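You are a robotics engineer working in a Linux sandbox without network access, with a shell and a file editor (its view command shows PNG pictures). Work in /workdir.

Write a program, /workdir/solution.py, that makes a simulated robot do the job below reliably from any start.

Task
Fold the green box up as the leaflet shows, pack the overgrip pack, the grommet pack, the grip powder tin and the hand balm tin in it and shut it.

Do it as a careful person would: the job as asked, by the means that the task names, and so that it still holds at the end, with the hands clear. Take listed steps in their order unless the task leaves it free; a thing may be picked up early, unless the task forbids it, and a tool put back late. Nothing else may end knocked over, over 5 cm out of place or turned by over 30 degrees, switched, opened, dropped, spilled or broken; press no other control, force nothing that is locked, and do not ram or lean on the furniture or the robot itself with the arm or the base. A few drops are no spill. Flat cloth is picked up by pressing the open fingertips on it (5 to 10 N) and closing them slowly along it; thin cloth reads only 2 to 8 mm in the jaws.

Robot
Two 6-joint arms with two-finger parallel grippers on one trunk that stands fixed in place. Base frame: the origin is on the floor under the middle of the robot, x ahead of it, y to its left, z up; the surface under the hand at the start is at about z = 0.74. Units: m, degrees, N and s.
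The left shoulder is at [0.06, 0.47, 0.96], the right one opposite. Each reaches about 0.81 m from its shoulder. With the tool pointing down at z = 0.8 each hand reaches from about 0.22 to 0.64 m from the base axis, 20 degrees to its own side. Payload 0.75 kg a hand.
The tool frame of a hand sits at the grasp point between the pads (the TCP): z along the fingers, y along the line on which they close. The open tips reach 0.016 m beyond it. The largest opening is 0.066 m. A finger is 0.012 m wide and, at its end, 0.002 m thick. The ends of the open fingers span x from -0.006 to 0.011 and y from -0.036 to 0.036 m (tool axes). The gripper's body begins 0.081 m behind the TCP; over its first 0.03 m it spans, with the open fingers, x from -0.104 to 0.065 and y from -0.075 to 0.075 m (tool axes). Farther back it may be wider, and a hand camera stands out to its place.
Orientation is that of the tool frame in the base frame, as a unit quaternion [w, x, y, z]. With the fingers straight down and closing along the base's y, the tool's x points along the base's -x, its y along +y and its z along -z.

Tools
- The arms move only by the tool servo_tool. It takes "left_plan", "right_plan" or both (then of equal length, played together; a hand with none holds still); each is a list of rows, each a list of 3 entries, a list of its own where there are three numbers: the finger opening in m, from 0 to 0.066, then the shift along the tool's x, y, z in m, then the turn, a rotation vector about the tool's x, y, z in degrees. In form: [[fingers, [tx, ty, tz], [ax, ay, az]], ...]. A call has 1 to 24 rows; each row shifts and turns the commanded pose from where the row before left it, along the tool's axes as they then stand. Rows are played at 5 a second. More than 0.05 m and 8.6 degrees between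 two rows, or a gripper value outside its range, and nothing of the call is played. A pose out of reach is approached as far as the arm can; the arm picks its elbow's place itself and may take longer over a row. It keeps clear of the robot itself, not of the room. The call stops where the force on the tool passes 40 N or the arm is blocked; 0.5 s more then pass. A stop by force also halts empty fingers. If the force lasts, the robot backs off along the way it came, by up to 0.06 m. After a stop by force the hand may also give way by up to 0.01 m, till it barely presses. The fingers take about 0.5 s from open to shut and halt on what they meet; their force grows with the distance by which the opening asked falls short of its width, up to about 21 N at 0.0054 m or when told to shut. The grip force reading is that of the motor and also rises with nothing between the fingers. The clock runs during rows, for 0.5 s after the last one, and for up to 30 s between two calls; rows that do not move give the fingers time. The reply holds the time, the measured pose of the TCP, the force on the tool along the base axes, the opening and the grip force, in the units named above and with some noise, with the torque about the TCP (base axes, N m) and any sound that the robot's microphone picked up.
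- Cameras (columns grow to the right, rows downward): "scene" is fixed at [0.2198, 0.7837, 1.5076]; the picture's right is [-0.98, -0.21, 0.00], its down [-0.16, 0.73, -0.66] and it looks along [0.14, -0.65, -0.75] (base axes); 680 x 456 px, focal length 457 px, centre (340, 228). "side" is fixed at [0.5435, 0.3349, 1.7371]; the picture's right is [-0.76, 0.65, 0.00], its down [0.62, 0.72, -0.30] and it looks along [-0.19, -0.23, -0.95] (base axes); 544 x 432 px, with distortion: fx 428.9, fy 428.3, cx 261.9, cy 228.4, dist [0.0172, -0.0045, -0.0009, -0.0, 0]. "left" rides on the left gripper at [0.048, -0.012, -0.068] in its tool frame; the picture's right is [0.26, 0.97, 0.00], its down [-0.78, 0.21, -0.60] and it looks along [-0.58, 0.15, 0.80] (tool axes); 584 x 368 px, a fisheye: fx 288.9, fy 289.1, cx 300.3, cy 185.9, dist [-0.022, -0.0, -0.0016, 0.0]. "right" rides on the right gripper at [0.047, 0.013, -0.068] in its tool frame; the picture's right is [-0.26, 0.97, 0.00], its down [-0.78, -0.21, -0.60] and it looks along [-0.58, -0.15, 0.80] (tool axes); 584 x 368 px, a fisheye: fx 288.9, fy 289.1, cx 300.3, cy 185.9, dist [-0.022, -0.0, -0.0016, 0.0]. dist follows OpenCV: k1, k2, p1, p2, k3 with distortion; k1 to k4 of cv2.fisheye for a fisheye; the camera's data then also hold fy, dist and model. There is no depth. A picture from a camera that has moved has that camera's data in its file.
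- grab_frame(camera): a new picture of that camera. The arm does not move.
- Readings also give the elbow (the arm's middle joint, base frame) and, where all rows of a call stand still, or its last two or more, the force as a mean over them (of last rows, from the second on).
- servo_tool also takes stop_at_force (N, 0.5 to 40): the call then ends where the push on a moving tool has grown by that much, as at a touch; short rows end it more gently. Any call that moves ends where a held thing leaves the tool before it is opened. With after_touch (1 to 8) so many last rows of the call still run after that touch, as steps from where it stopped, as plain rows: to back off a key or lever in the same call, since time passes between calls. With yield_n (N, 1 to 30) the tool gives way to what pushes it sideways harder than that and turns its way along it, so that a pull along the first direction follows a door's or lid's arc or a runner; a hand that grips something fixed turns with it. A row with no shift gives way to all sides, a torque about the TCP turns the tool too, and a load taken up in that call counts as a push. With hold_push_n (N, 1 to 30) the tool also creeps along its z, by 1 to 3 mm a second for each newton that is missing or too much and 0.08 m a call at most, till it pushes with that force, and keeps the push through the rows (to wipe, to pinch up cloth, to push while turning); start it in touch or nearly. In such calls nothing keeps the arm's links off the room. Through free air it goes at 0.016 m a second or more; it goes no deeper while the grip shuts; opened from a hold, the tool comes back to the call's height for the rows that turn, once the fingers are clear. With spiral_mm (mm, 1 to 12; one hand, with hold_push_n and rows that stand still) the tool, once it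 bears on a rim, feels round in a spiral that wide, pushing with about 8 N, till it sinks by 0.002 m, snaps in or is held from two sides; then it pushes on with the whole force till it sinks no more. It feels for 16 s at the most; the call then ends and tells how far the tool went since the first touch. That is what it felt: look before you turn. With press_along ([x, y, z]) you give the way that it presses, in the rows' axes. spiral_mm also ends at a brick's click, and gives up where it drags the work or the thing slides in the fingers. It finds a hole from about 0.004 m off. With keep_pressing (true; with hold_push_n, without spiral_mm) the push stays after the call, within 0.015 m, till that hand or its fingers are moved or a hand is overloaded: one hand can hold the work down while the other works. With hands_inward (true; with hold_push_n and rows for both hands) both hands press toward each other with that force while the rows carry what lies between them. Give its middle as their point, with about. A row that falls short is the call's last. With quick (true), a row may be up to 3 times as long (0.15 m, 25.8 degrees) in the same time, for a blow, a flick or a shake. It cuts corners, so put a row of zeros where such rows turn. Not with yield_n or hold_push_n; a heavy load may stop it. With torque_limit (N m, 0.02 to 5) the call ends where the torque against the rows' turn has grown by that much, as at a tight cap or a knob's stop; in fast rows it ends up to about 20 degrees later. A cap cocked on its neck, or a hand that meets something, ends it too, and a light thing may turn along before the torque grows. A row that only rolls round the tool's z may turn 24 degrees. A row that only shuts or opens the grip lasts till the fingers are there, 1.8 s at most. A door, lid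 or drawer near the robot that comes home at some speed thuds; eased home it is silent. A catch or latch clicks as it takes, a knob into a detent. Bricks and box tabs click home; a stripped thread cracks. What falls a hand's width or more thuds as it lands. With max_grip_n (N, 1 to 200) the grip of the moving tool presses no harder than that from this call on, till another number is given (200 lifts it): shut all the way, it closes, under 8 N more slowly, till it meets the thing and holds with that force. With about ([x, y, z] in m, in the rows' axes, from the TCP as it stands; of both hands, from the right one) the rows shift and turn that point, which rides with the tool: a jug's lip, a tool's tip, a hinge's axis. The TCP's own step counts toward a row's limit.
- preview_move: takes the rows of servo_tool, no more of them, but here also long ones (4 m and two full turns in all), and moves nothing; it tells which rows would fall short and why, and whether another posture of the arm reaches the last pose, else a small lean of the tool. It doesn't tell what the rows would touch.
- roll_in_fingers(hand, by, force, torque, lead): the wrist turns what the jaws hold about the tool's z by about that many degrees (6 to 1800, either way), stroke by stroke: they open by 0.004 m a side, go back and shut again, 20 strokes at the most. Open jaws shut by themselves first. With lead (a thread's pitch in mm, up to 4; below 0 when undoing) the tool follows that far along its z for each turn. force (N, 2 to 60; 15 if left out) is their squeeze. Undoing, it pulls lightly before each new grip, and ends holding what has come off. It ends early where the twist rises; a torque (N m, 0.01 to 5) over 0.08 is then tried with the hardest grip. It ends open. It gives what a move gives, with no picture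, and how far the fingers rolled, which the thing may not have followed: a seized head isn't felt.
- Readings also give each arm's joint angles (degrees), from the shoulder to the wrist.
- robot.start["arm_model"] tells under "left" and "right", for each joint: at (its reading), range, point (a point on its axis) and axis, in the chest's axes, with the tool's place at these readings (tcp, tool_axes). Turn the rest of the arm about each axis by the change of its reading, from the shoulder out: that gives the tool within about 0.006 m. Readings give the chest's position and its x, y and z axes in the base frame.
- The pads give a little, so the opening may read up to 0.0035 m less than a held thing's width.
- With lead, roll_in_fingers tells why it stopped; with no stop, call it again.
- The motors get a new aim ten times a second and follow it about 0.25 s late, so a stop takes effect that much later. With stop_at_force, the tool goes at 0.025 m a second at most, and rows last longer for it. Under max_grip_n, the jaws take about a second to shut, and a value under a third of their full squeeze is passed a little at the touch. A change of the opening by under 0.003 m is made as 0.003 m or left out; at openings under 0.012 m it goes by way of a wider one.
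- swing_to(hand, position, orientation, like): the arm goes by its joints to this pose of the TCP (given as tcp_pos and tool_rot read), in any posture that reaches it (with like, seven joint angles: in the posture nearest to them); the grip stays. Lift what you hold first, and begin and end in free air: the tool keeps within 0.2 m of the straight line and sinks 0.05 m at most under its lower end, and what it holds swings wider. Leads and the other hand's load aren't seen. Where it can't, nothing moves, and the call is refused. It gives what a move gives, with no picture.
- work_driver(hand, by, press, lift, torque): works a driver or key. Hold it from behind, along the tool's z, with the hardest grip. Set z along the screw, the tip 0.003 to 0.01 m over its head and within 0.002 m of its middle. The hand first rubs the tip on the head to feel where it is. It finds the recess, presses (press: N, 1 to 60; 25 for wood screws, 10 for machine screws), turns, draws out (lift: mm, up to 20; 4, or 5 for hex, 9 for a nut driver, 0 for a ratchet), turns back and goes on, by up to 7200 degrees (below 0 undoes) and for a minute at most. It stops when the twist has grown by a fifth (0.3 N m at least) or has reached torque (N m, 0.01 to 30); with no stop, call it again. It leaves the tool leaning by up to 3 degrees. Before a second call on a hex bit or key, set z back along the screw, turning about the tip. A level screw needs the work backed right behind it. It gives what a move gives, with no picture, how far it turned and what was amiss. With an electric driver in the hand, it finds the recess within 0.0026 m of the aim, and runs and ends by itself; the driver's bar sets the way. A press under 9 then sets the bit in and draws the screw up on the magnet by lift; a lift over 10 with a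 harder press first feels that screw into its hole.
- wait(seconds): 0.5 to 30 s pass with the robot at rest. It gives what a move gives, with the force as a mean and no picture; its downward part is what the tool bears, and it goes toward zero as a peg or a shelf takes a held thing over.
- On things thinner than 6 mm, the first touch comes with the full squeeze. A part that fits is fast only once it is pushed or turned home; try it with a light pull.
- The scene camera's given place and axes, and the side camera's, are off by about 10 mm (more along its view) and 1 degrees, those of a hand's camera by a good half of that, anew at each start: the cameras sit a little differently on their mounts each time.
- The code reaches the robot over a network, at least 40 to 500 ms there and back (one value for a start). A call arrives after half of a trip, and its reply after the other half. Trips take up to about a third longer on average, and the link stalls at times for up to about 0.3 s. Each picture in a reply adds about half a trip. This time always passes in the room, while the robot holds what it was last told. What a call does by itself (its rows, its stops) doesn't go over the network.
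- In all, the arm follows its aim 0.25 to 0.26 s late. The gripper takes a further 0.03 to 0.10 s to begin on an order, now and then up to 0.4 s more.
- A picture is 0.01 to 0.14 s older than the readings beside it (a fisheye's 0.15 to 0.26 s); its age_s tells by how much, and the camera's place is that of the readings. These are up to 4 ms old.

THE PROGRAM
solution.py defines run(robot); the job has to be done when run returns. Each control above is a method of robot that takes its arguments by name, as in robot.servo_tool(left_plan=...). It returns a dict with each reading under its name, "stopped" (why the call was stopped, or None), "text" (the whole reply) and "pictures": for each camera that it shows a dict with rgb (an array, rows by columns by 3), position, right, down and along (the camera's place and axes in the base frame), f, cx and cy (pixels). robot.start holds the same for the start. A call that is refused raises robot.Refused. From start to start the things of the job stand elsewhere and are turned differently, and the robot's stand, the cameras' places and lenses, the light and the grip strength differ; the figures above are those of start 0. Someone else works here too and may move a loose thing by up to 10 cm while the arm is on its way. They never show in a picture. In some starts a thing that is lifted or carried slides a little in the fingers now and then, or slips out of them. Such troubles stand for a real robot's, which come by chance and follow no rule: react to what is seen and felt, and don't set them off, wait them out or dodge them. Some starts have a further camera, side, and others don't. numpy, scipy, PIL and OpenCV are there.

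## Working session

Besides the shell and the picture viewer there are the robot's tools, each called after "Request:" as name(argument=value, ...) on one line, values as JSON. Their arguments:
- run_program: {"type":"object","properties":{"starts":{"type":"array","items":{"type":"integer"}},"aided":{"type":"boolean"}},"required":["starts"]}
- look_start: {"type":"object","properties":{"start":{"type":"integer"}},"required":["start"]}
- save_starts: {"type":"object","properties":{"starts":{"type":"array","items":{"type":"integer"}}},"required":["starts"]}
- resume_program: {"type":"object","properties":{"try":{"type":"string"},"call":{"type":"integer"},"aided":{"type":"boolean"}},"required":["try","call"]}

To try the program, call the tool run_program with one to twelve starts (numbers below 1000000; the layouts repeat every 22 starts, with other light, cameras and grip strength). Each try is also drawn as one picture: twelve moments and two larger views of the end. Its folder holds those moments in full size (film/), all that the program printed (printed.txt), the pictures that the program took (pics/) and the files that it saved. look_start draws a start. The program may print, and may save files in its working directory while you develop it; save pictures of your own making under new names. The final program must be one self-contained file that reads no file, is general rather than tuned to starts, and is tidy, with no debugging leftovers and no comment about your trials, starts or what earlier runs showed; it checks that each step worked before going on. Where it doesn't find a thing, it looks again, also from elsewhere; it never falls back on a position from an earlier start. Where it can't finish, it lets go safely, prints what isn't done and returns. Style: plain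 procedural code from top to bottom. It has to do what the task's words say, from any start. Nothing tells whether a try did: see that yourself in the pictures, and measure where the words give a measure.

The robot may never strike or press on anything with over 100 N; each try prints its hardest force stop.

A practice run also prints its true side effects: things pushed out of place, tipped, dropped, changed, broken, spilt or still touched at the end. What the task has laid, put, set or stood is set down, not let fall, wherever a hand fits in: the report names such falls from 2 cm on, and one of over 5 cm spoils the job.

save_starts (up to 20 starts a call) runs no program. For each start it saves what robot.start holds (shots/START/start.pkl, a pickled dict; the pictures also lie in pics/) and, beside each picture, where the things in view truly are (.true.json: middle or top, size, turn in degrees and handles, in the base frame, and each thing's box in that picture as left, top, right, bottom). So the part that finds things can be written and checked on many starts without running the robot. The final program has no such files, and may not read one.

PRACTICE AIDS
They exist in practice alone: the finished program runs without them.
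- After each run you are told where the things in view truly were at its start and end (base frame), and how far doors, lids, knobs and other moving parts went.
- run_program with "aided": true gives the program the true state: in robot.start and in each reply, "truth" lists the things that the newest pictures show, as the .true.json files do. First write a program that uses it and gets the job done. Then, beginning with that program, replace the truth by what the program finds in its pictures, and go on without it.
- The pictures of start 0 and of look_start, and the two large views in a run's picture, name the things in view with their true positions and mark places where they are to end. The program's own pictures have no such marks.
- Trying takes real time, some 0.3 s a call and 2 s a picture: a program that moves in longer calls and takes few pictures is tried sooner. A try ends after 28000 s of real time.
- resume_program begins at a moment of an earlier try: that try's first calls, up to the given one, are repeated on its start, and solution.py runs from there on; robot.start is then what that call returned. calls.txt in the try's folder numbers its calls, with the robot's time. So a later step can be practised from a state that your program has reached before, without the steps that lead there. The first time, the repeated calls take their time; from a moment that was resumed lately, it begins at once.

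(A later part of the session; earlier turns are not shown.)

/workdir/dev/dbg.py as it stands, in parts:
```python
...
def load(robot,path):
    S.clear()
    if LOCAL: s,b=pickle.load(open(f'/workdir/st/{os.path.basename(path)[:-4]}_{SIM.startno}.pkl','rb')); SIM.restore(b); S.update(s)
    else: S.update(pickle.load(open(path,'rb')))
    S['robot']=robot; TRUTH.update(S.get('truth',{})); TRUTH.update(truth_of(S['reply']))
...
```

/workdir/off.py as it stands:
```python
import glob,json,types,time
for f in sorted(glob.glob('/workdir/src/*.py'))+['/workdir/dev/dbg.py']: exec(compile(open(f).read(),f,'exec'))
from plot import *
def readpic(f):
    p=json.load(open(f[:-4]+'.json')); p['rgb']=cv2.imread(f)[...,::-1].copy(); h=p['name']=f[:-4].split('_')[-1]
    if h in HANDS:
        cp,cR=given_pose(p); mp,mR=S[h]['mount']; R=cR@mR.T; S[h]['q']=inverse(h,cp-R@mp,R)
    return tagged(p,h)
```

```bash
cd /workdir && cat src/g_lock.py src/h_pack.py src/i_shut.py src/j_main.py dev/main.py dev/dbg.py
```

```text
# ---------------------------------------------------------------- the front wall

def on_panel(panel, x, reach, *angles, off=3.5):
    """Place, in the box's axes, of a point on a panel's outside when the creases that lead to it stand so."""
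    state, name = S["x"].copy(), panel
    for value in angles[::-1]:
        state[INDEX[name]], name = value, PANELS[name][0]
    origin, axes = panel_frames(state)[panel]
    crease = PANELS[panel][1][1]
    return in_box(origin + axes @ [x, crease + reach * np.sign(crease), -off] / 1000)


def prod(point, push=(0, 0, 0), gap=0, aside=-10):
    """The aim of the right hand that reaches in from the front, one finger above the other."""
    span = np.linalg.norm((at(*point) - SHOULDER["right"])[:2])
    pitch = np.interp(span, (0.5, 0.6, 0.66, 0.74), (27, 36, 44, 57))
    return finger(point, attitude(bearing("right", at(*point)) + aside, pitch, 0, -90), -1, gap, push)


def stand_by():
    """Hold the right hand ready before the box, out of the left one's way."""
    fly("right", (np.array([0.33, -0.17, TABLE + 0.13]), attitude(65, 20), OPEN, 0 * Z), 110)


def raise_front():
    """Pin the floor, and plough the front wall up with the right hand until the inner wall lies level."""
    def plough(wall, inner, reach, force):
        push = force * np.array([0, sin(wall + inner), cos(wall + inner)])
        return prod(on_panel("inner wall", -56, reach, wall, 9, inner), push)

    stages = ((0, 7, 36, 0), (3, 44, 15, 2), (20, 48, 11, 3), (38, 48, 11, 3), (56, 48, 11, 3), (74, 48, 13, 3),
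              (87, 55, 18, 3), (92, 75, 22, 5))
    land("left", finger((0, 25, 3.5), tool(0, -20), 0, 0, -20 * Z))
    fly("right", prod((-56, -195, 12)), 70)
    move("right", *[plough(*stage) for stage in stages], step=0.006, free=False)
    pause(2)
    tell('roof', 'right'); shot('both', (180, 10, .3))


def roller(y, z, gap, force=0):
    """The left hand's aim astride the front wall, with its inner fingertip at a place."""
    return finger((52, y, z), tool(-5, 0), 1, gap, -force * Z)


def roll_inner():
    """Roll the inner wall down with the left hand and pinch its foot to the front wall."""
    def rolling(dip, slack=0):
        return roller(40 * cos(dip) - 70, 57 - 40 * sin(dip), 40 * cos(dip) + 9 + slack, 4 * cos(dip))

    lift_off("left", 95)
    move("left", roller(-32, 98, 62))
    move("left", rolling(-28, 14), rolling(-3, 14), rolling(17, 8), step=0.006, free=False)
    tell('both', 'left'); shot('both', (180, 10, .3))
    lift_off("right", 35)
    move("left", *map(rolling, (27, 36, 45)), roller(-42, 7, 37), roller(-52, 7, 27), step=0.003, free=False)
    tell('rolling', 'left'); shot('both', (180, 10, .3))
    move("left", roller(-71, 7, 0), roller(-73, 7, 0), step=0.002, free=False)
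    tell('pinched', 'left')
    tip, axes = tip_pose("left")
    for _ in range(4):
        if S["left"]["opening"] < 0.011:
            break
        tilts = (*range(0, 15, 2), *range(12, -9, -2), 0)
        move("left", *[(tip, turn(box_axes()[:, 0] * tilt) @ axes) for tilt in tilts], step=0.002, free=False)
        tell('rocked', 'left')
    if not 0.005 < S["left"]["opening"] < 0.012:
        raise Setback("the inner wall is not down")
    S["x"][:2] = at(0, in_box(tip_pose("left")[0])[1] + 73, 0)[:2]


def tow_front(least):
    """Draw the box by its front wall towards the right hand."""
    move("left", *[roller(-73, 8, 0)] * 2, free=False)
    stand_by()
    drag("left", clear_of_board(0.365, least, 92))


def press_tabs(gap):
    """Press on the wall's fold with the right hand until the tabs click into the floor."""
    fly("right", prod((-50, -61, 80)), 100)
    move("right", prod((-50, -61, 64)), step=0.008)
    move("left", roller(gap / 2 - 73, 8, gap), free=False)
    for force in (18, 23, 27, 31, 34, 37, 40):
        move("right", *[prod((-50, -61, 56), (0, force / 5, -force))] * 4, step=0.002, free=False)
        tell(f'press {force}', 'right', 'left')
        if S["clicks"] >= 2:
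            break
    move("right", raised(S["right"]["aim"], 6), raised(S["right"]["aim"], 24), step=0.004, free=False)
    move("right", prod((-56, -110, 105)))


def lock_front():
    S["clicks"] = 0
    for _ in range(4):
        if angle("front wall") < 20:
            fold("inner wall", 39)
        for sx in FLANK:
            square_side(sx, 82)
        tow("left side", 0.37)
        save('inner')
        with attempt("left", "right", wider=0.05):
            raise_front()
            roll_inner()
            for gap in (10.5, 12, 9.5):
                if S["clicks"] < 2:
                    tow_front(0.2)
                    press_tabs(gap)
            tow_front(0.11)
            move("left", roller(-45, 12, 56), roller(-45, 12, 56), roller(-45, 75, 56), step=0.015)
        stand_by()
        if S["clicks"] >= 2:
            for crease, value in LOCKED.items():
                forget(INDEX[crease], 0.3, value)
            look(over=(0, 0))
            return
        look("front wall", "inner wall", "left side", "right side", over=(0, -60))
        if slope("inner wall") > 75:
            break
    raise RuntimeError("the front wall does not lock")


# ---------------------------------------------------------------- packing

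def grasp(hand, name):
    """The open hand's aim round one of the goods, across its width."""
    place, heading = S[name]
    turns = range(0, 360, 30 if "tin" in name else 180)
    headings = sorted((heading + t for t in turns), key=lambda h: abs(wrap(h - bearing(hand, place))))
    choices = [(h, pitch, roll) for roll in (0, 8, -8, 14, -14) for pitch in (8, 0, 16, 24, 32, 40) for h in headings]

    def aim_at(choice):
        return footing(place) + 0.007 * Z, attitude(*choice), OPEN, 0 * Z

    return aim_at(easiest(hand, lambda choice: [aim_at(choice), raised(aim_at(choice), 70)], choices))


def berth(hand, slot, most):
    """The aim that sets a held thing on the box's floor, with the hand pitched no more than it has to be."""
    def aim_at(pitch):
        return finger((*slot, 10), tool(0, pitch, 90) if hand == "right" else tool(0, -pitch, -90), 0, 0)

    return aim_at(easiest(hand, lambda pitch: [aim_at(pitch)], range(0, most + 1, 2), 0))


def inside(place):
    return (abs(in_box(place)[:2]) < (80, 70)).all()


def footing(place):
    """A place, at the height of what lies under it."""
    middle, heading = S["board"]
    on_board = (abs((place - middle) @ turn(Z * heading)) * 2000 < SIZE["board"])[:2].all()
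    return np.r_[place[:2], TABLE + (CARD if inside(place) else on_board * SIZE["board"][2] / 1000)]


def sight(hand, name):
    """Look at one of the goods from above; tell whether it lies about where it was thought to."""
    (place, heading), (tip, axes, opening, push) = S[name], grasp(hand, name)
    fly(hand, (tip - 0.045 * axes[:, 2] + 0.04 * Z, axes, opening, push), 90)
    seen, turned, clearness = spot(name, [picture(hand)], footing(place), 0.04)
    tell_spot(name, seen, turned, clearness)
    if clearness < 0.6:
        clear("left")
        search_table(name)
        return False
    S[name] = footing(seen), turned
    return np.linalg.norm(seen - place) < 0.015 and abs(wrap(turned - heading, 180)) < 20


def pick(hand, name):
    width = SIZE[name][1]
    around = raised(grasp(hand, name), 0, min(66, width + 22))
    fly(hand, around, 60)
    shut = raised(around, 0, 0)
    move(hand, *[shut] * 7, free=False, max_grip_n=8)
    tell('gripped', hand)
    if abs(S[hand]["opening"] * 1000 - width) > 6:
        raise Setback(f"the {name} is not in the hand")
    S[hand]["load"] = width / 1000
    move(hand, raised(shut, 5), raised(shut, 35), step=0.012, free=False)


def set_down(hand, name, aim):
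    fly(hand, raised(aim, 14), 80 if hand == "right" else 0)
    move(hand, aim, step=0.003, free=False)
    S[hand]["load"], S[name] = 0, (footing(aim[0]), S["x"][2] + 90)
    loose = raised(aim, 0, S[hand]["opening"] * 1000 + 9)
    away = aim[0] - 0.03 * aim[1][:, 2]
    move(hand, loose, loose, (away,), (away + 0.05 * Z,), step=0.01, max_grip_n=200)


def stow(name):
    """Put one of the goods in its place; the left hand takes over where the right one falls short."""
    slot = SLOT[name]
    for round_ in range(14):
        aim = berth("right", slot, 22 if slot[1] > 0 else 32)
        direct = room("right", aim) > -1
        hand = "left" if inside(S[name][0]) and not direct else "right"
        clear("left" if hand == "right" else "right")
        with attempt(hand):
            if not sight(hand, name):
                continue
            if np.linalg.norm(in_box(S[name][0])[:2] - slot) < 9 + round_:
                return
            pick(hand, name)
            if hand == "left":
                aim = berth("left", slot, 10)
            elif not direct:
                aim = berth("right", (slot[0], -18), 34)
            set_down(hand, name, aim)
    raise RuntimeError(f"the {name} does not go in")


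def pack():
    for name in SLOT:
        if name not in S:
            clear("left")
            search_table(name)
        stow(name)


# ---------------------------------------------------------------- the lid

def from_behind(point, push=(0, 0, 0), gap=0):
    """The aim of the left hand that reaches in from behind the box, its fingers side by side."""
    return finger(point, tool(0, -42, -90), 0, gap, push)


def set_back_wall():
    """Lift the lid by its flap so far that the back wall stays half raised."""
    def pinching(wall, lid, flap, gap=0):
        return finger(on_panel("lid flap", 20, 30, wall, lid, flap, off=0), tool(0, wall + lid + flap - 90), 0, gap)

    fly("left", pinching(0, 0, 72, 40), 90)
    move("left", pinching(0, 0, 72), pinching(0, 0, 72), free=False)
    move("left", pinching(15, 9, 60), pinching(38, 10, 50), pinching(60, 10, 42), pinching(80, 10, 36), step=0.012, free=False)
    pause(2)
    tell('lifted', 'left')
    move("left", pinching(62, 5, 48), pinching(42, 2, 60), pinching(42, 2, 60, 50), pinching(42, 2, 60, 50), step=0.012, free=False)
    lift_off("left", 45)
    tell('set')


def raise_lid():
    """Hold the box by a side, push the lid upright, and bring it over with its front edge between the fingers."""
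    def on_lid(wall, lid, lean, gap=42):
        return finger(on_panel("lid", 42, 120, wall, lid, off=3), tool(0, -lean), 1, gap)

    hold = finger((-86, -36, 41), tool(0, 39, 90), 0, 0, -6 * Z)
    fly("right", raised(hold, 0, 30), 90)
    move("right", raised(hold, 0), raised(hold, 0), hold, free=False)
    tell('hold', 'right')
    set_back_wall()
    move("left", (at(42, 290, 190), None, 0), (at(42, 300, 75), tool(0, -68)), (at(42, 232, 60),))
    for stage in (32, 2, 72, 0), (50, 4, 72, 0), (68, 7, 72, 0), (86, 9, 76, 0), (86, 9, 76, 46), (88, 10, 50, 46):
        move("left", on_lid(*stage), step=0.012, free=False)
        tell('up', 'left')
    move("right", raised(hold, 0), raised(hold, 0, 24), raised(hold, 0, 24), (at(-86, -64, 72),), (at(-86, -125, 85),), step=0.012)
    for stage in (90, 18, 40), (90, 30, 28), (90, 43, 16), (90, 56, 6), (90, 56, 36):
        move("left", on_lid(*stage), step=0.008, free=False)
        tell('up', 'left')


def tuck_flap():
    """Back the box with the left hand, and guide the flap in behind the front wall with the right one."""
    def guide(lid, flap, force, gap=55):
        facing = 70 + lid + flap
        return prod(on_panel("lid flap", -35, 26, 90, lid, flap), (0, -force * sin(facing), force * cos(facing)), gap, 10)

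    move("right", prod((-35, -130, 150), gap=55, aside=10), raised(guide(54, 66, 0), 16))
    move("right", guide(54, 80, 2), guide(56, 88, 3, 44), step=0.004, free=False)
    tell('taken', 'right')
    move("left", (at(35, 30, 150),), from_behind((0, 90, 130), gap=60), from_behind((-35, 110, 48), gap=60))
    move("left", from_behind((-35, 82, 44), -2 * Y, 60), step=0.005, free=False)
    tell('backed', 'left')
    stages = (62, 94, 3, 34), (66, 105, 4, 33), (71, 105, 4, 33), (77, 102, 4, 36)
    move("right", *[guide(*stage) for stage in stages], step=0.004, free=False)
    tell('guided', 'right', 'left')
    tip, axes, opening, _ = S["right"]["aim"]
    x, y, z = in_box(tip + axes[:, 1] * opening / 2)
    steep = turn(axes[:, 0] * 20) @ axes
    move("right", finger((x, y, z), steep, 1, 46, -2 * Z), finger((x, y, z - 4), steep, 1, 66, -2 * Z), step=0.003, free=False)
    tell('let go', 'right')
    for z in (62, 56):
        move("right", finger((x, y - 4, z), steep, 1, 66, -4 * Z), step=0.003, free=False)
        tell('press', 'right')
    pause(12)
    tell('pressed', 'right')
    move("left", from_behind((-35, 110, 50), gap=60), from_behind((-35, 120, 120), gap=60), step=0.015)
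    lift_off("right", 80)


def see_lid():
    """Find how far the lid is down, from the front and from above."""
    def posture(wall, lid):
        return {**SHUT, "back wall": wall, "lid": lid, "lid flap": 179 - lid if lid > 72 else 66}

    stand_by()
    fly("left", hover("left", at(-60, 0, 250), -10, 0, S["x"][2] - bearing("left", at(-60, 0, 0))), 250)
    pause(5)
    pics = pictures("left") + [picture("right")]
    postures = [posture(88, lid) for lid in (94, 88, 82, 76, 68, 58, 50)] + [posture(70, 55), posture(52, 46)]
    before, results = (S["x"], S["P"]), []
    for angles in postures:
        S["x"], S["P"] = map(np.copy, before)
        for crease, value in angles.items():
            forget(INDEX[crease], 1.5, value)
        forget(PART["box"], [0.01, 0.01, 3])
        fit(pics, box_edges, (20, 12, 6, 3))
        results.append((support(pics, angles), S["x"], S["P"]))
    _, S["x"], S["P"] = max(results, key=lambda result: result[0])
    tell_look(results, pics)


def shut_lid():
    clear("right")
    look(over=(0, 40))
    clear("left")
    raise_lid()
    tuck_flap()
    see_lid()
    if angle("lid") < 86:
        raise RuntimeError("the lid does not stay shut")


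# ---------------------------------------------------------------- the job

def survey():
    find_blank()
    for hand, other in (HANDS, HANDS[::-1]):
        move(other, ([0.3, SHOULDER[other][1] * 0.9, 1.0], attitude(0)), step=0.04)
        calibrate(hand)
    search_table("board")
    clear("right")


STEPS = ((survey, "finding the things"), (fold_sides, "raising the sides"), (fold_ears, "turning the ears in"),
         (lock_front, "locking the front wall"), (fold_lid_flaps, "folding the lid's flaps"),
         (pack, "packing the goods"), (shut_lid, "shutting the lid"))


def run(robot):
    begin(robot)
    for number, (step, _) in enumerate(STEPS):
        try:
            step()
        except (RuntimeError, robot.Refused) as trouble:
            for hand in HANDS:
                recover(hand)
            print(f"Stopped: {trouble}. Not done: {', '.join(words for _, words in STEPS[number:])}.")
            return

def tell_look(results,pics):
    s=' '.join('%.2f'%r[0] for r in results)+' '+' '.join('%d/%d'%p['agreement'] for p in pics)
    if 'green box' in TRUTH:
        s+=' err '+vs((S['x'][:3]-true_box())*[1e3,1e3,1])+' '+' '.join(f"{SHORT[n]}~{angle(n):.0f}({TRUTH[n]['now']:.0f})" for n in CREASES if n in TRUTH and abs(angle(n)-TRUTH[n]['now'])>4.5)
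    else: s+=' at '+vs(S['x'][:3]*[1e3,1e3,1])+' '+vs(S['x'][3:17])
    tell('look '+s)
def tell_spot(n,p,h,c):
    s=f'spot {n} {c:.2f} in {vs(in_box(p))}'
    if n in TRUTH: s+=f" err {vs((p-TRUTH[n]['centre'])*1e3+[0,0,10])} {wrap(h-TRUTH[n]['yaw'],180):.0f}"
    tell(s)
def run(robot):
    names=[f.__name__ for f,_ in STEPS]; k=0
    if FROM: load(robot,f'/workdir/runs/{FROM[0]}/{FROM[1]}.pkl'); k=names.index(FROM[2])
    else: begin(robot)
    for f,_ in STEPS[k:]:
        f(); save(f.__name__)
        if f.__name__==UNTIL: break
    print('DONE')
import pickle, sys, os
np.set_printoptions(precision=1,suppress=True,linewidth=200)
SHORT={'front wall':'F','wall top':'T','inner wall':'I','back wall':'B','lid':'Lid','lid flap':'Fl','left side':'LS','right side':'RS','left front ear':'LFE','left back ear':'LBE','right front ear':'RFE','right back ear':'RBE','left lid wing':'LW','right lid wing':'RW'}
TRUTH={}; LOG=[]; LOCAL=False; TOLD={}
def truth_of(reply):
    return {t['name'].replace('green box ',''):t for t in reply.get('truth') or []}
OUT=[]
def say(*a):
    if LOCAL: print(*a)
    else: OUT.append(' '.join(map(str,a)))
def shot(*a,**k): pass
def vs(v,f='%.0f'): return ','.join(f%x for x in v)
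def tell(tag,*hands):
    T=TRUTH; b=T.get('green box',dict(centre=(0,0),yaw=0,tilt=0)); now={SHORT[n]:T[n]['now'] for n in SHORT if n in T}
    now.update(x=b['centre'][0]*1000,y=b['centre'][1]*1000,yaw=b['yaw'],tilt=b['tilt'])
    s=' '.join(f"{n}={v:.0f}" for n,v in now.items() if abs(v-TOLD.get(n,0))>1.2); TOLD.update({n:v for n,v in now.items() if abs(v-TOLD.get(n,0))>1.2})
    for h in hands: s+=f" |{h[0]} miss {vs(in_box(tip_pose(h)[0])-in_box(S[h]['aim'][0]))} g{S[h]['opening']*1000:.0f}/{S['reply'][h+'_finger_force']:.0f}"+('' if LOCAL else f" F {vs(S['reply'][h+'_contact_force']@box_axes())}")
    if LOCAL:
        if hands: s+=' |'+' '.join(f"{SHORT.get(a,a)}/{SHORT.get(b,b)}:{np.linalg.norm(w):.0f}".replace('left finger','L').replace('right finger','R') for (a,b),w in SIM.contacts().items() if np.linalg.norm(w)>.6 and ('table' not in(a,b) or 'finger' in a+b))
        if SIM.notes: s+=f' !!{SIM.notes}'.replace('np.float64',''); SIM.notes={}
    say(f"[{S.get('calls')}] {tag}: {s}",S['reply']['stopped'] or '',[v for k,v in S['reply'].items() if 'sound' in k or 'heard' in k] or '')
class Counting:
    def __init__(s,r): s.r=r; s.start=r.start; s.Refused=r.Refused; TRUTH.clear(); TOLD.clear(); TRUTH.update(truth_of(r.start))
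    def __getattr__(s,n):
        f=getattr(s.r,n)
        def g(**k):
            v=f(**k); S['calls']=S.get('calls',0)+1
            if v.get('truth'): TRUTH.update(truth_of(v))
            if not LOCAL: LOG.append(dict({k:x for k,x in v.items() if k!='pictures'},call=S['calls'],tool=n,camera=k.get('camera'),x=S['x'].copy(),cmd={h:S[h].get('command') for h in HANDS},aim={h:S[h].get('aim') for h in HANDS},lead={h:S[h].get('lead') for h in HANDS}))
            return v
        return g
def save(name):
    S['truth']=dict(TRUTH)
    if LOCAL: pickle.dump(({k:v for k,v in S.items() if k!='robot'},SIM.state()),open(f'/workdir/st/{name}_{SIM.startno}.pkl','wb'))
    else: pickle.dump({k:v for k,v in S.items() if k!='robot'},open(name+'.pkl','wb')); say('saved',name,'call',S.get('calls')); print(name,S.get('calls'),end='; ')
def load(robot,path):
    S.clear()
    if LOCAL: s,b=pickle.load(open(f'/workdir/st/{os.path.basename(path)[:-4]}_{SIM.startno}.pkl','rb')); SIM.restore(b); S.update(s)
    else: S.update(pickle.load(open(path,'rb')))
    S['robot']=robot; TRUTH.update(S.get('truth',{})); TRUTH.update(truth_of(S['reply']))
def quiet(f):
    def g(robot):
        try: f(Counting(robot))
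        except Exception:
            import traceback; say(traceback.format_exc()); print(traceback.format_exc()[-200:])
        if not LOCAL: open('out.txt','w').write('\n'.join(OUT))
        pickle.dump(LOG,open('log.pkl','wb'))
        pass
    return g
def true_box(): b=TRUTH['green box']; return np.r_[b['centre'][:2],b['yaw']]
def local_begin(robot):
    S.clear(); S.update(robot=robot,left={},right={},x=np.zeros(83),P=np.eye(83)*1e-8,fixed=[]); take_readings(robot.start)
    for h in HANDS: restart_command(h,0.008,0.008)
    S['bias']=np.zeros(3); cheat()
    for h in HANDS: swing(h,*tip_pose(h))
def cheat():
    S['x'][:3]=true_box()+S['bias']+(SIM.rng.normal(0,1,3)*[5e-4,5e-4,.15] if LOCAL else 0)
    for n in CREASES:
        if n in TRUTH: S['x'][INDEX[n]]=TRUTH[n]['now']
def tell_reach(h,track):
    a=min(track,key=lambda a:room(h,a)); say('REACH',h,vs(in_box(a[0])),'q',vs(joints_for(h,a[0]-a[1]@TIP,a[1])))
def where(word):
    for i in range(SIM.d.ncon):
        c=SIM.d.contact[i]; n=[SIM.m.geom(g).name for g in c.geom]
        if any(word in x for x in n): print('   ',n,vs(in_box(c.pos)),'n',vs(c.frame[:3]@box_axes(),'%.2f'),'d %.1f'%(c.dist*1000))
def peek():
    if not LOCAL: S['robot'].grab_frame(camera='scene')
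```

```bash
cd /workdir && cat lg tr.py && for s in 8 24; do echo == $s; tail -n 32 runs/056_start$s/out.txt | cut -c1-220; done
```

```text
#!/bin/bash
# lg run from to : compact log
awk -v a=${2:-0} -v b=${3:-99999} '{n=substr($1,2)+0} /^\[/ && n>=a && n<=b || /^REACH/' runs/$1/out.txt | sed -E 's/ [0-9]+\/[0-9]+//g; s/ +/ /g; s/\(the readings.*//; s/ :/:/' | tr '\n' ' '; echo
"""tr.py run from to names... : truth per call"""
exec(open('off.py').read())
run,a,b=sys.argv[1],int(sys.argv[2]),int(sys.argv[3]); inv={v:k for k,v in SHORT.items()}; h=os.environ.get('H','left')
S.update(left={},right={})
for r in pickle.load(open(f'runs/{run}/log.pkl','rb')):
    TRUTH.update(truth_of(r))
    if a<=r['call']<=b and r['tool']!='grab_frame':
        S['x']=r['x']; take_readings(r); T=truth_of(r)
        print(r['call'],r['tool'][:4],'tip',vs(in_box(tip_pose(h)[0])),'miss',vs(in_box(tip_pose(h)[0])-in_box(r['aim'][h][0])),'g%.0f/%.0f'%(r[h+'_opening']*1e3,r[h+'_finger_force']),'F',vs(r[h+'_contact_force']@box_axes()),'q',vs(S[h]['q']),'box',vs(true_box()*[1e3,1e3,1]),*[f"{n}={T[inv[n]]['now']:.0f}" for n in sys.argv[4:] if inv[n] in T])
== 8
[829] gripped:  |r miss 1,-2,-2 g43/9 F 3,3,5  
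[838] spot grip powder tin 0.96 in -30,-28,3 err 8,1,-0 2:   
[842] spot grip powder tin 0.96 in -31,-27,3 err 8,1,0 2:   
[852] spot hand balm tin 0.98 in 77,-301,8 err 7,-0,-0 25:   
[855] gripped:  |r miss -1,-2,-2 g39/6 F -4,-5,5  
[864] spot hand balm tin 0.94 in 29,-26,3 err 9,0,0 -27:   
[868] spot hand balm tin 0.96 in 29,-26,3 err 8,0,0 -27:   
saved pack call 868
[874] look 0.80 324/349 212/317 126/150 err 8,1,0 :   
[877] STOP:   
Traceback (most recent call last):
  File "solution.py", line 1527, in g
    try: f(Counting(robot))
         ~^^^^^^^^^^^^^^^^^
  File "solution.py", line 1568, in run
    f(); save(f.__name__)
    ~^^
  File "solution.py", line 1452, in shut_lid
    raise_lid()
    ~~~~~~~~~^^
  File "solution.py", line 1383, in raise_lid
    fly("right", raised(hold, 0, 30), 90)
    ~~~^^^^^^^^^^^^^^^^^^^^^^^^^^^^^^^^^^
  File "solution.py", line 769, in fly
    move(hand, raised(aim, 0), step=0.02)
    ~~~~^^^^^^^^^^^^^^^^^^^^^^^^^^^^^^^^^
  File "solution.py", line 295, in move
    play({hand: track + track[-1:]}, free, **options)
    ~~~~^^^^^^^^^^^^^^^^^^^^^^^^^^^^^^^^^^^^^^^^^^^^^
  File "solution.py", line 270, in play
    raise Setback(stopped)
<run_path>.Setback: out of reach
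== 24
[767] hold: x=365 |r miss -1,0,-0 g2/25 F 3,8,6  
[773] lifted: Lid=11 Fl=37 LBE=89 y=108 |l miss 0,-2,-1 g2/24 F -14,15,-1  
[775] set: B=32 Lid=-0 Fl=60  
[777] up:  |l miss 0,0,-1 g0/19 F 12,4,-11  
[778] up: Lid=2 |l miss 0,-0,-1 g0/19 F 13,4,-10  
[779] up: Lid=5 |l miss -1,1,-2 g0/19 F 14,2,-9  
[780] up: Lid=7 |l miss 0,-0,-2 g0/19 F -12,2,5  
[781] up:  |l miss -0,-0,-0 g46/1 F 4,1,-8  
[782] up: Fl=63 |l miss -0,-0,-2 g46/0 F 0,1,-7  
[784] up: Lid=14 Fl=71 RBE=90 |l miss 1,1,0 g43/0 F -12,7,1  
[785] up: Lid=27 y=106 |l miss 1,-1,0 g43/1 F -14,10,-0  
[786] up: Lid=40 |l miss 1,-0,1 g43/1 F -14,12,1  
[787] up: Fl=90 RS=89 x=369 y=90 yaw=-8 |l miss 6,2,18 g42/2 F -13,18,13  
[788] up: Fl=63 y=88 |l miss 7,0,19 g42/0 F 10,-2,10  
[790] taken: x=372 y=91 yaw=-14 |r miss 0,7,8 g46/3 F 5,15,10  
[792] backed: B=90 x=368 y=93 yaw=-10 |l miss 1,-2,1 g59/0 F -10,5,6  
[793] guided: Fl=50 y=89 |r miss 1,24,53 g40/10 F 2,11,25 |l miss 2,-3,1 g59/0 F -6,3,5  
[794] let go: x=365 y=64 yaw=-6 |r miss 1,17,38 g66/0 F 6,22,14  
[795] press: LBE=90 |r miss 2,25,46 g66/0 F 5,22,29  
[796] press:  |r miss 2,26,51 g66/0 F 2,16,29  
[797] pressed: LBE=93 |r miss 2,26,50 g66/0 F 0,10,28  
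[808] look -310.45 -294.21 -281.45 -281.81 -259.50 -277.26 -280.46 -321.51 -276.66 0/311 0/333 0/283 2/217 err 21,231,-73 T~78(88) I~100(92) Lid~68(38) Fl~66(43) LW~92(98) RW~92(77): Lid=38 Fl=43 LBE=90 x=330 y=-125 yaw=
Traceback (most recent call last):
  File "solution.py", line 1527, in g
    try: f(Counting(robot))
         ~^^^^^^^^^^^^^^^^^
  File "solution.py", line 1568, in run
    f(); save(f.__name__)
    ~^^
  File "solution.py", line 1456, in shut_lid
    raise RuntimeError("the lid does not stay shut")
RuntimeError: the lid does not stay shut
```

```bash
cd /workdir && python - <<'E'
import pickle
L=pickle.load(open('runs/056_start8/log.pkl','rb'))
for r in L:
    if r['call'] in (876,877): print(r['call'], r['text'][:1500]); print(r['x'][:3])
E
./lg 056_start24 480 767 | cut -c1-5000; ls runs/056_start24 runs/056_start24/film; ls runs/056_start24/pics | tail -n 12
```

```text
876 t: 1758.6
left_tcp_pos: [0.3557, 0.4008, 0.9513]
left_tool_rot: [-0.007, 0.168, 0.986, 0.017]
left_contact_force: [10.0, -4.2, -2.1]
left_torque: [-0.07, -0.3, -0.01]
left_opening: 0.0659
left_finger_force: 0.0
left_joint angles: [14.5, -5.7, 0.0, 118.0, -2.1, 68.8, -4.1]
left_elbow: [0.0879, 0.4629, 1.2641]
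right_tcp_pos: [0.2481, 0.0805, 0.8344]
right_tool_rot: [-0.25, 0.683, -0.661, -0.182]
right_contact_force: [-5.1, -14.4, 3.8]
right_torque: [0.04, 0.03, 0.0]
right_opening: 0.0298
right_finger_force: 0.1
right_joint angles: [68.5, 35.5, 0.0, 90.0, 22.5, 20.8, -42.2]
right_elbow: [0.142, -0.2631, 1.1698]
right joints allow a turn about the tool's z of: [220.0, -130.0]
chest position: [0.0001, 0.0001, 0.96]
chest axes: [[1.0, 0.0, 0.0], [0.0, 1.0, 0.0], [0.0, 0.0, 1.0]]
[ 0.35709526  0.1091556  -7.69917291]
877 t: 1759.9
left_tcp_pos: [0.3555, 0.4009, 0.9513]
left_tool_rot: [-0.008, 0.167, 0.986, 0.017]
left_contact_force: [10.2, -2.7, -2.2]
left_torque: [-0.02, -0.3, 0.04]
left_opening: 0.0659
left_finger_force: 0.0
left_joint angles: [14.5, -5.7, 0.0, 118.0, -2.1, 68.8, -4.1]
left_elbow: [0.0879, 0.4629, 1.2641]
right_tcp_pos: [0.2457, 0.0788, 0.7906]
right_tool_rot: [-0.244, 0.685, -0.661, -0.184]
right_contact_force: [0.5, -0.3, 5.0]
right_torque: [-0.27, 0.12, 0.2]
right_opening: 0.0298
right_finger_force: 0.1
right_joint angles: [68.4, 40.4, 0.0, 90.7, 31.0, 16.5, -50.9]
right_elbow: [0.148, -0.2469, 1.1501]
right hand out of reach, approached as far as the arm can: row 3 (row 3: the arm would meet the robot's body; short by 0.007 m and 0.0 degrees)
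right joints allow a turn about the tool's z of: [130.0, 0.0]
chest position: [0.0001, 0.0001, 0.96]
chest axes: [[1.0, 0.0, 0.0], [0.0, 1.0, 0.0], [0.0, 0.0, 1.0]]
[ 0.35709526  0.1091556  -7.69917291]
[483] rocked: RW=12 x=369 |l miss -2,2,-2 g47/0 F 5,0,19  [490] look 0.84 err -4,-1,-1 T~79(88) I~100(91):  [494] rocked: RW=17 x=366 |l miss -1,2,-2 g45/0 F 4,0,20  [501] look 0.85 err -4,-2,-1 T~79(88) I~100(91):  [505] rocked: RW=65 x=364 |l miss -0,2,-1 g45/0 F 8,0,16  [512] look 0.84 err -4,-1,-1 T~79(88) I~100(91): RW=34 y=109  [517] upright: RW=107 |l miss -0,1,-0 g12/0 F 12,-3,8  [524] look 0.89 err -4,-2,-0 T~79(88) I~100(91): RW=59 x=361  [527] pinched: RW=89 x=366 yaw=-5 |l miss 0,0,1 g2/24 F 16,-6,-5  [530] bent: RW=162 y=112 |l miss -1,2,-1 g8/9 F 1,3,11  [537] look 0.88 err -4,-2,-0 T~79(88) I~100(91): RW=95  [541] rocked: LW=20 |l miss -2,1,-2 g46/0 F -15,3,22  [548] look 0.85 err -4,-1,-1 T~79(88) I~100(91):  [552] rocked: LW=71 |l miss -3,0,-1 g44/0 F -14,4,18  [559] look 0.85 err -4,-1,-1 T~79(88) I~100(91): LW=38  [564] upright: LW=104 x=364 y=114 |l miss -5,1,-0 g13/0 F -13,2,16  [571] look 0.81 err -4,-1,-1 T~79(88) I~100(91): LW=58 x=366  [574] pinched: LW=63 x=373 y=110 yaw=-9 |l miss 2,-0,2 g6/24 F -6,3,10  [577] bent: LW=167 RW=74 x=363 y=115 yaw=-6 |l miss 3,-0,-2 g7/10 F -5,2,11  [584] look 0.80 err -3,-2,-0 T~79(88) I~100(91) RW~84(76): LW=98 RW=76  [588] rocked: Fl=7 |l miss -3,3,-2 g47/0 F -16,9,22  [595] look 0.81 err -5,-2,-0 T~78(88) I~100(91):  [599] rocked: Fl=22 y=113 |l miss -1,2,-2 g47/0 F -10,8,18  [606] look 0.82 err -4,-1,-0 T~78(88) I~100(91):  [610] rocked: Fl=58 y=110 |l miss -2,4,-1 g45/4 F -12,10,20  [617] look 0.80 err -5,-2,-0 T~78(88) I~100(91): Fl=30  [622] upright: Fl=112 y=112 |l miss -2,1,-1 g12/2 F -11,4,19  [629] look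 0.78 err -4,-1,-0 T~78(88) I~100(91): Fl=62 y=110  [634] look 0.81 err -3,-2,-0 T~78(88) I~100(91):  [639] look 0.83 err -4,-2,-1 T~78(88) I~100(91):  [649] spot overgrip pack 0.89 in 98,-286,0 err -5,-5,-8 -0:  [652] gripped: |r miss 3,-2,4 g40/3 F -5,-5,13  [661] spot overgrip pack 0.91 in -32,-26,3 err -4,-2,-1 -0:  [664] gripped: |l miss -1,0,-2 g39/7 F 1,-1,5  [672] spot overgrip pack 0.96 in -30,32,3 err -4,-1,-0 -1:  [682] spot grommet pack 0.95 in 20,-278,-0 err -3,-5,-8 -1:  [685] gripped: |r miss 4,-1,4 g41/4 F 2,2,18  [694] spot grommet pack 0.96 in 29,-29,3 err -4,-3,0 -1:  [697] gripped: |l miss -2,0,-2 g34/6 F -10,7,3  [705] spot grommet pack 0.96 in 30,29,3 err -3,-3,-0 -1:  [715] spot grip powder tin 0.80 in 111,-178,0 err -2,-2,-8 11:  [718] gripped: |r miss -0,4,4 g43/6 F -4,-3,10  [727] spot grip powder tin 0.96 in -29,-32,3 err -4,-1,-0 -42:  [731] spot grip powder tin 0.95 in -30,-33,3 err -4,-2,0 -42:  [741] spot hand balm tin 0.96 in 32,-168,0 err -2,-0,-8 11:  [744] gripped: |r miss -1,3,4 g40/2 F -7,-8,10  [753] spot hand balm tin 0.94 in 30,-34,3 err -4,-2,-0 -12:  [757] spot hand balm tin 0.95 in 30,-33,3 err -4,-2,-0 -12:  [763] look 0.78 0.78 0.78 err -3,-2,-0 T~78(88) I~100(92):  [767] hold: x=365 |r miss -1,0,-0 g2/25 F 3,8,6  
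runs/056_start24:
calls.txt
film
film.png
fold_ears.pkl
fold_lid_flaps.pkl
fold_sides.pkl
inner.pkl
lock_front.pkl
log.pkl
out.txt
pack.pkl
pics
printed.txt
solution.py
survey.pkl

runs/056_start24/film:
00_0s.png
01_109s.png
02_323s.png
03_563s.png
04_809s.png
05_950s.png
06_1127s.png
07_1279s.png
08_1401s.png
09_1489s.png
10_1642s.png
11_1772s.png
800_side.json
800_side.png
802_left.json
802_left.png
843_scene.json
843_scene.png
844_side.json
844_side.png
846_left.json
846_left.png
848_right.json
848_right.png
```

```bash
cd /workdir && grep -H -A1 "bent: .*LW=" runs/05[3-6]_*/out.txt | sed -E 's/ [0-9]+\/[0-9]+//g; s/runs.//; s/.out.txt//' | cut -c1-170
```

```text
053_start12:[528] bent: LW=164 RW=85 y=111 |l miss 1,1,-2 g8/9 F -9,1,11  
053_start12-[535] look 0.86 err 3,-0,-0 : LW=96 x=357  
--
053_start19:[556] bent: LW=162 RW=85 y=115 |l miss 0,1,-1 g7/10 F -9,2,13  
053_start19-[563] look 0.93 err 6,-1,-0 : LW=95 x=361  
--
053_start23:[568] bent: RBE=85 LW=162 RW=84 y=109 |l miss 2,0,-1 g7/10 F -2,-1,11  
053_start23-[575] look 0.91 err 3,-2,0 : LW=95 x=360 yaw=-8  
--
053_start5:[550] bent: LW=161 RW=85 x=370 |l miss 1,1,-0 g7/10 F -4,1,11  
053_start5-[557] look 0.86 err 6,-4,-0 RBE~91(86): LW=94 x=367  
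--
053_start7:[569] bent: LW=164 RW=84 |l miss 3,0,-2 g8/9 F -11,1,12  
053_start7-[576] look 0.86 err 9,1,0 : LW=96 x=347  
--
053_start9:[526] bent: LW=162 RW=85 |l miss 2,-0,-1 g7/10 F -8,1,13  
053_start9-[533] look 0.91 err 5,-1,0 : LW=95 x=357  
--
056_start11:[556] bent: LW=164 RW=83 |l miss 2,1,-2 g7/10 F -8,1,12  
056_start11-[563] look 0.91 err 4,-1,0 : LW=96 x=355  
--
056_start14:[546] bent: LW=162 RW=85 |l miss 3,-0,-0 g7/10 F -6,1,13  
056_start14-[553] look 0.97 err 8,-0,-2 T~79(84) I~100(95): LW=95 x=363  
--
056_start16:[652] bent: LW=162 RW=85 y=104 |l miss 1,1,-2 g7/11 F -10,1,12  
056_start16-[659] look 0.93 err -0,2,-1 : LW=95 x=370  
--
056_start17:[586] bent: LW=162 RW=85 x=353 y=120 |l miss 2,1,-1 g7/10 F -6,0,13  
056_start17-[593] look 0.84 err 5,-4,-1 : LW=95 x=349  
--
056_start24:[577] bent: LW=167 RW=74 x=363 y=115 yaw=-6 |l miss 3,-0,-2 g7/10 F -5,2,11  
056_start24-[584] look 0.80 err -3,-2,-0 T~79(88) I~100(91) RW~84(76): LW=98 RW=76  
--
056_start26:[665] bent: LW=162 RW=85 |l miss 0,-0,-1 g7/10 F -8,-1,12  
056_start26-[672] look 0.90 err 1,-4,-1 : LW=95 x=360  
--
056_start3:[500] bent: LW=163 RW=85 |l miss 2,1,-1 g7/9 F -6,1,12  
056_start3-[507] look 0.93 err 7,-0,0 : LW=96  
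--
056_start6:[608] bent: LW=164 RW=83 |l miss 3,-0,-2 g7/9 F -9,3,11  
056_start6-[615] look 0.84 err 8,2,-0 : LW=96 x=363  
--
056_start8:[678] bent: LW=163 RW=84 x=339 |l miss 1,-1,-1 g7/10 F -6,1,13  
056_start8-[685] look 0.90 err 8,1,0 : LW=96 x=335  
```

```bash
cd /workdir && ./lg 056_start13 448 700 | cut -c1-3500; echo; ./lg 056_start10 412 520 | cut -c1-3500; echo; ./lg 056_start15 403 520 | cut -c1-3000
```

```text
[448] look 0.87 err 2,-1,0: T=79 I=100 y=113  [452] rocked: x=359 |l miss -1,1,-1 g47/0 F 11,-1,15  [459] look 0.88 err 2,-1,0:  [463] rocked: RW=9 x=355 |l miss -1,1,-2 g47/0 F 10,-1,16  [470] look 0.90 err 3,-1,0:  [474] rocked: x=351 |l miss -2,1,-2 g46/0 F 7,-1,19  [481] look 0.90 err 2,-1,0:  [485] rocked: RW=10 x=347 yaw=-6 |l miss -2,2,-2 g46/0 F 7,0,18  [492] look 0.89 err 2,-0,0:  [496] rocked: x=343 |l miss -3,2,-2 g46/0 F 2,-0,20  [503] look 0.89 err 2,-1,0:  [507] rocked: x=341 |l miss -1,1,-2 g45/0 F 6,0,17  [514] look 0.89 err 2,-1,-0 RBE~90(86):  [518] rocked: x=337 y=111 |l miss -3,1,-3 g45/0 F 5,-1,19  [525] look 0.89 err 2,-1,0 RBE~91(86):  [529] rocked: RW=12 x=332 yaw=-4 |l miss -3,1,-2 g46/0 F 2,1,20  [536] look 0.88 err 2,-1,0 RBE~91(86):  [540] rocked: x=329 |l miss -3,1,-2 g45/0 F 5,-0,19  [547] look 0.87 err 2,-1,-0 RBE~91(86):  [551] rocked: x=325 y=109 |l miss -2,2,-2 g46/0 F 4,-1,18  [558] look 0.88 err 3,-1,0 RBE~92(86):  [562] rocked: x=322 yaw=-2 |l miss -2,0,-2 g46/0 F 8,-3,17  [569] look 0.87 err 2,-1,0 RBE~92(86):  [573] rocked: x=319 y=107 |l miss -3,2,-2 g46/0 F 4,-0,21  [580] look 0.88 err 2,-1,-0 RBE~92(86):  [584] rocked: x=316 yaw=0 |l miss -2,2,-2 g46/0 F 6,-1,18  [591] look 0.88 err 3,-1,-0 RBE~92(86):  [595] rocked: RW=61 x=313 |l miss -3,1,-2 g48/0 F 4,-2,18  [602] look 0.87 err 2,-1,0 RBE~92(86): RW=32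  

[412] look 0.93 err 4,-1,-0 T~-0(5): LS=87 x=361 y=197  [420] roof: F=74 T=14 I=92 LFE=88 RFE=87 |r miss 1,1,-4 g0/26 F -1,-8,7  [423] both: F=62 I=99 LFE=86 RFE=85 x=363 y=206 |l miss 2,-5,10 g56/1 F 4,-6,18  [425] STOP: F=50 T=6 I=48 RS=72 RFE=73 x=370 y=227 stopped in row 18 (left hand): the held thing left the tool; the commanded pose is now the measured one  [425] rolling: |l miss 0,0,0 g29/11 F 1,-0,3 stopped in row 18 (left hand): the held thing left the tool; the commanded pose is now the measured one  [426] pinched: F=58 T=7 I=34 RS=62 x=374 y=219 |l miss 9,3,10 g21/29 F -3,7,14  [428] rocked: F=86 T=-2 I=3 LS=85 RS=51 LFE=89 RFE=87 x=377 y=200 |l miss 6,-3,9 g5/21 F -15,12,4  [436] press 18: F=81 T=4 I=15 RS=56 LBE=86 RFE=84 RBE=85 x=388 y=212 yaw=-18 |r miss -6,-11,-29 g0/22 F 1,4,5 |l miss 11,-2,18 g11/2 F -1,1,1  [437] press 23: |r miss -7,-15,-38 g0/23 F -0,3,4 |l miss 11,-2,18 g11/3 F -1,1,2  [438] press 27: |r miss -7,-19,-50 g0/22 F 1,-2,5 |l miss 11,-2,18 g11/2 F -1,2,1  [439] press 31: |r miss -8,-22,-54 g0/23 F -0,-9,8 |l miss 11,-2,18 g11/2 F -1,2,1  [440] press 34: |r miss -8,-22,-54 g0/23 F 1,3,7 |l miss 11,-2,18 g11/2 F -0,2,0  [441] press 37: |r miss -8,-22,-54 g0/22 F 3,4,10 |l miss 11,-2,18 g11/2 F -0,1,1  [442] press 40: |r miss -8,-22,-54 g0/23 F 1,4,10 |l miss 11,-2,18 g11/2 F -1,0,2  [452] press 18: F=79 RS=59 x=391 y=214 |r miss -6,-11,-30 g0/26 F -1,-4,4 |l miss 10,-0,18 g12/2 F -0,1,1  [453] press 23: |r miss -8,-16,-41 g0/26 F -0,5,3 |l miss 10,-0,18 g12/2 F -0,1,0  [454] press 27: |r miss -9,-19,-47 g0/26 F 0,3,4 |l miss 10,-1,18 g12/2 F 1,0,-0  [455] press 31: |r miss -10,-23,-54 g0/26 F -0,1,7 |l miss 10,-1,18 g12/2 F -1,1,0  [456] press 34: |r miss -10,-23,-54 g0/26 F -0,-8,9 |l miss 10,-1,18 g12/3 F -0,1,1  [457] press 37: |r miss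 -10,-23,-54 g0/26 F -1,-4,12 |l miss 10,-1,18 g12/2 F 0,1,1  [458] press 40: |r miss -10,-23,-54 g0/26 F -1,-4,14 |l miss 10,-1,18 g12/2 F 0,-0,1  [468] press 18: F=83 T=5 RS=62 RFE=86 x=389 y=210 |r miss -5,-8,-29 g0/26 F 0,-2,3 |l miss 11,-0,18 g10/3 F -3,3,1  [469] press 23: |r miss -7,-12,-39 g0/26 F -1,-8,5 |l miss 11,-0,18 g10/2 F -1,3,0  [470] press 27: |r miss -7,-15,-44 g0/26 F 1,3,4 |l miss 11,-0,18 g10/3 F -0,1,1  [471] press 31: |r miss -9,-19,-53 g0/26 F -1,-4,3 |l miss 11,-1,18 g10/3 F -2,2,1  [472] press 34: |r miss -9,-20,-54 g0/26 F 0,2,9 |l miss 11,-1,18 g10/2 F -1,2,0  [473] press 37: |r miss -9,-20,-54 g0/26 F 1,1,11 |l miss 11,-1,18 g10/3 F -2,2,1  [474] press 40: |r miss -9,-20,-54 g0/26 F 0,-3,12 |l miss 11,-1,19 g10/2 F -2,2,1  [486] look 0.89 err 3,-0,-0 T~-0(5) I~33(27): F=50 I=27 RS=69 LFE=86 x=373 y=128 yaw=-8  [496] look 0.90 err 4,-0,-0 T~-0(5) I~32(26): F=48 RS=86 x=362  [499] pinched: LS=89 x=358 y=131 |l miss -1,2,-3 g2/33 F -8,8,-1  [506] look 0.90 err 3,-0,0 T~-0(5) I~32(26): LS=87 x=363 y=200  [514] roof: F=90 T=15 I=71 LFE=90 RFE=91 |r miss 2,-1,-1 g0/24 F -0,-12,10  [517] both: I=98 |l miss 1,1,0 g55/0 F 4,-3,6  [519] rolling: T=23 I=127 B=-3 tilt=7 |l miss 1,1,0 g31/20 F -7,7,5  [520] pinched: x=361 y=191 |l miss 2,1,0 g30/32 F -16,14,4  

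[403] look 0.90 err -3,-0,0 T~-0(33) I~44(9): LS=86 x=371 y=202 yaw=-8  [411] roof: F=91 T=63 I=16 LS=85 LFE=101 RFE=99 |r miss 1,-1,-2 g0/26 F -2,-16,8  [414] both: T=66 I=44 LS=87 RS=87 LFE=96 LBE=85 RFE=96 |l miss -2,-2,1 g55/0 F 3,-4,9  [416] rolling: F=89 T=97 I=63 LS=90 RS=90 LFE=90 RFE=90 |l miss 1,0,2 g27/2 F -14,11,7  [417] pinched: T=73 I=107 LS=88 RS=88 |l miss 1,0,2 g8/28 F -13,12,7  [425] press 18: F=90 T=69 I=110 x=368 y=200 |r miss -1,-1,1 g0/24 F -3,-7,22 |l miss -0,0,3 g11/1 F 2,0,-4  [426] press 23: |r miss -1,-1,1 g0/24 F -1,-4,20 |l miss -0,0,3 g11/1 F 1,-0,-4  [427] press 27: |r miss -1,-1,1 g0/24 F -1,8,25 |l miss -0,0,3 g11/1 F 1,-1,-4  [428] press 31: |r miss -2,-1,1 g0/24 F -2,-7,27 |l miss -0,0,4 g11/2 F 2,-0,-4  [429] press 34: |r miss -2,-1,0 g0/24 F -1,-8,32 |l miss -0,0,4 g11/1 F 1,-0,-4  [430] press 37: |r miss -2,-1,0 g0/23 F -1,2,31 |l miss -0,-0,4 g11/1 F 1,1,-4  [431] press 40: |r miss -2,-1,0 g0/24 F -0,8,34 |l miss -0,-0,4 g11/1 F 2,0,-4  [441] press 18: RBE=85 |r miss -2,-1,0 g0/24 F -4,-17,20 |l miss -1,-1,6 g12/0 F 6,-3,-2  [442] press 23: |r miss -2,-1,0 g0/24 F -1,3,22 |l miss -0,-2,6 g12/0 F 4,-3,-2  [443] press 27: |r miss -2,-1,0 g0/24 F -2,-1,26 |l miss -0,-2,6 g12/0 F 4,-4,-2  [444] press 31: T=70 I=108 |r miss -2,-1,0 g0/24 F -1,8,27 |l miss -0,-2,6 g12/0 F 4,-2,-2  [445] press 34: |r miss -2,-2,-0 g0/23 F -0,-1,29 |l miss -0,-2,6 g12/0 F 3,-3,-1  [446] press 37: |r miss -2,-2,-0 g0/23 F -1,0,33 |l miss -0,-1,6 g12/0 F 5,-3,-3  [447] STOP: stopped in row 4 (right hand): the force on the tool passed its limit at 44 N  [447] SETBACK stopped in row 4 (right hand): the force on the tool passed its limit at 44 N  [461] look 0.84 err -4,-0,0 F~95(90) T~-0(70) I~88(108): x=358 y=186  
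```

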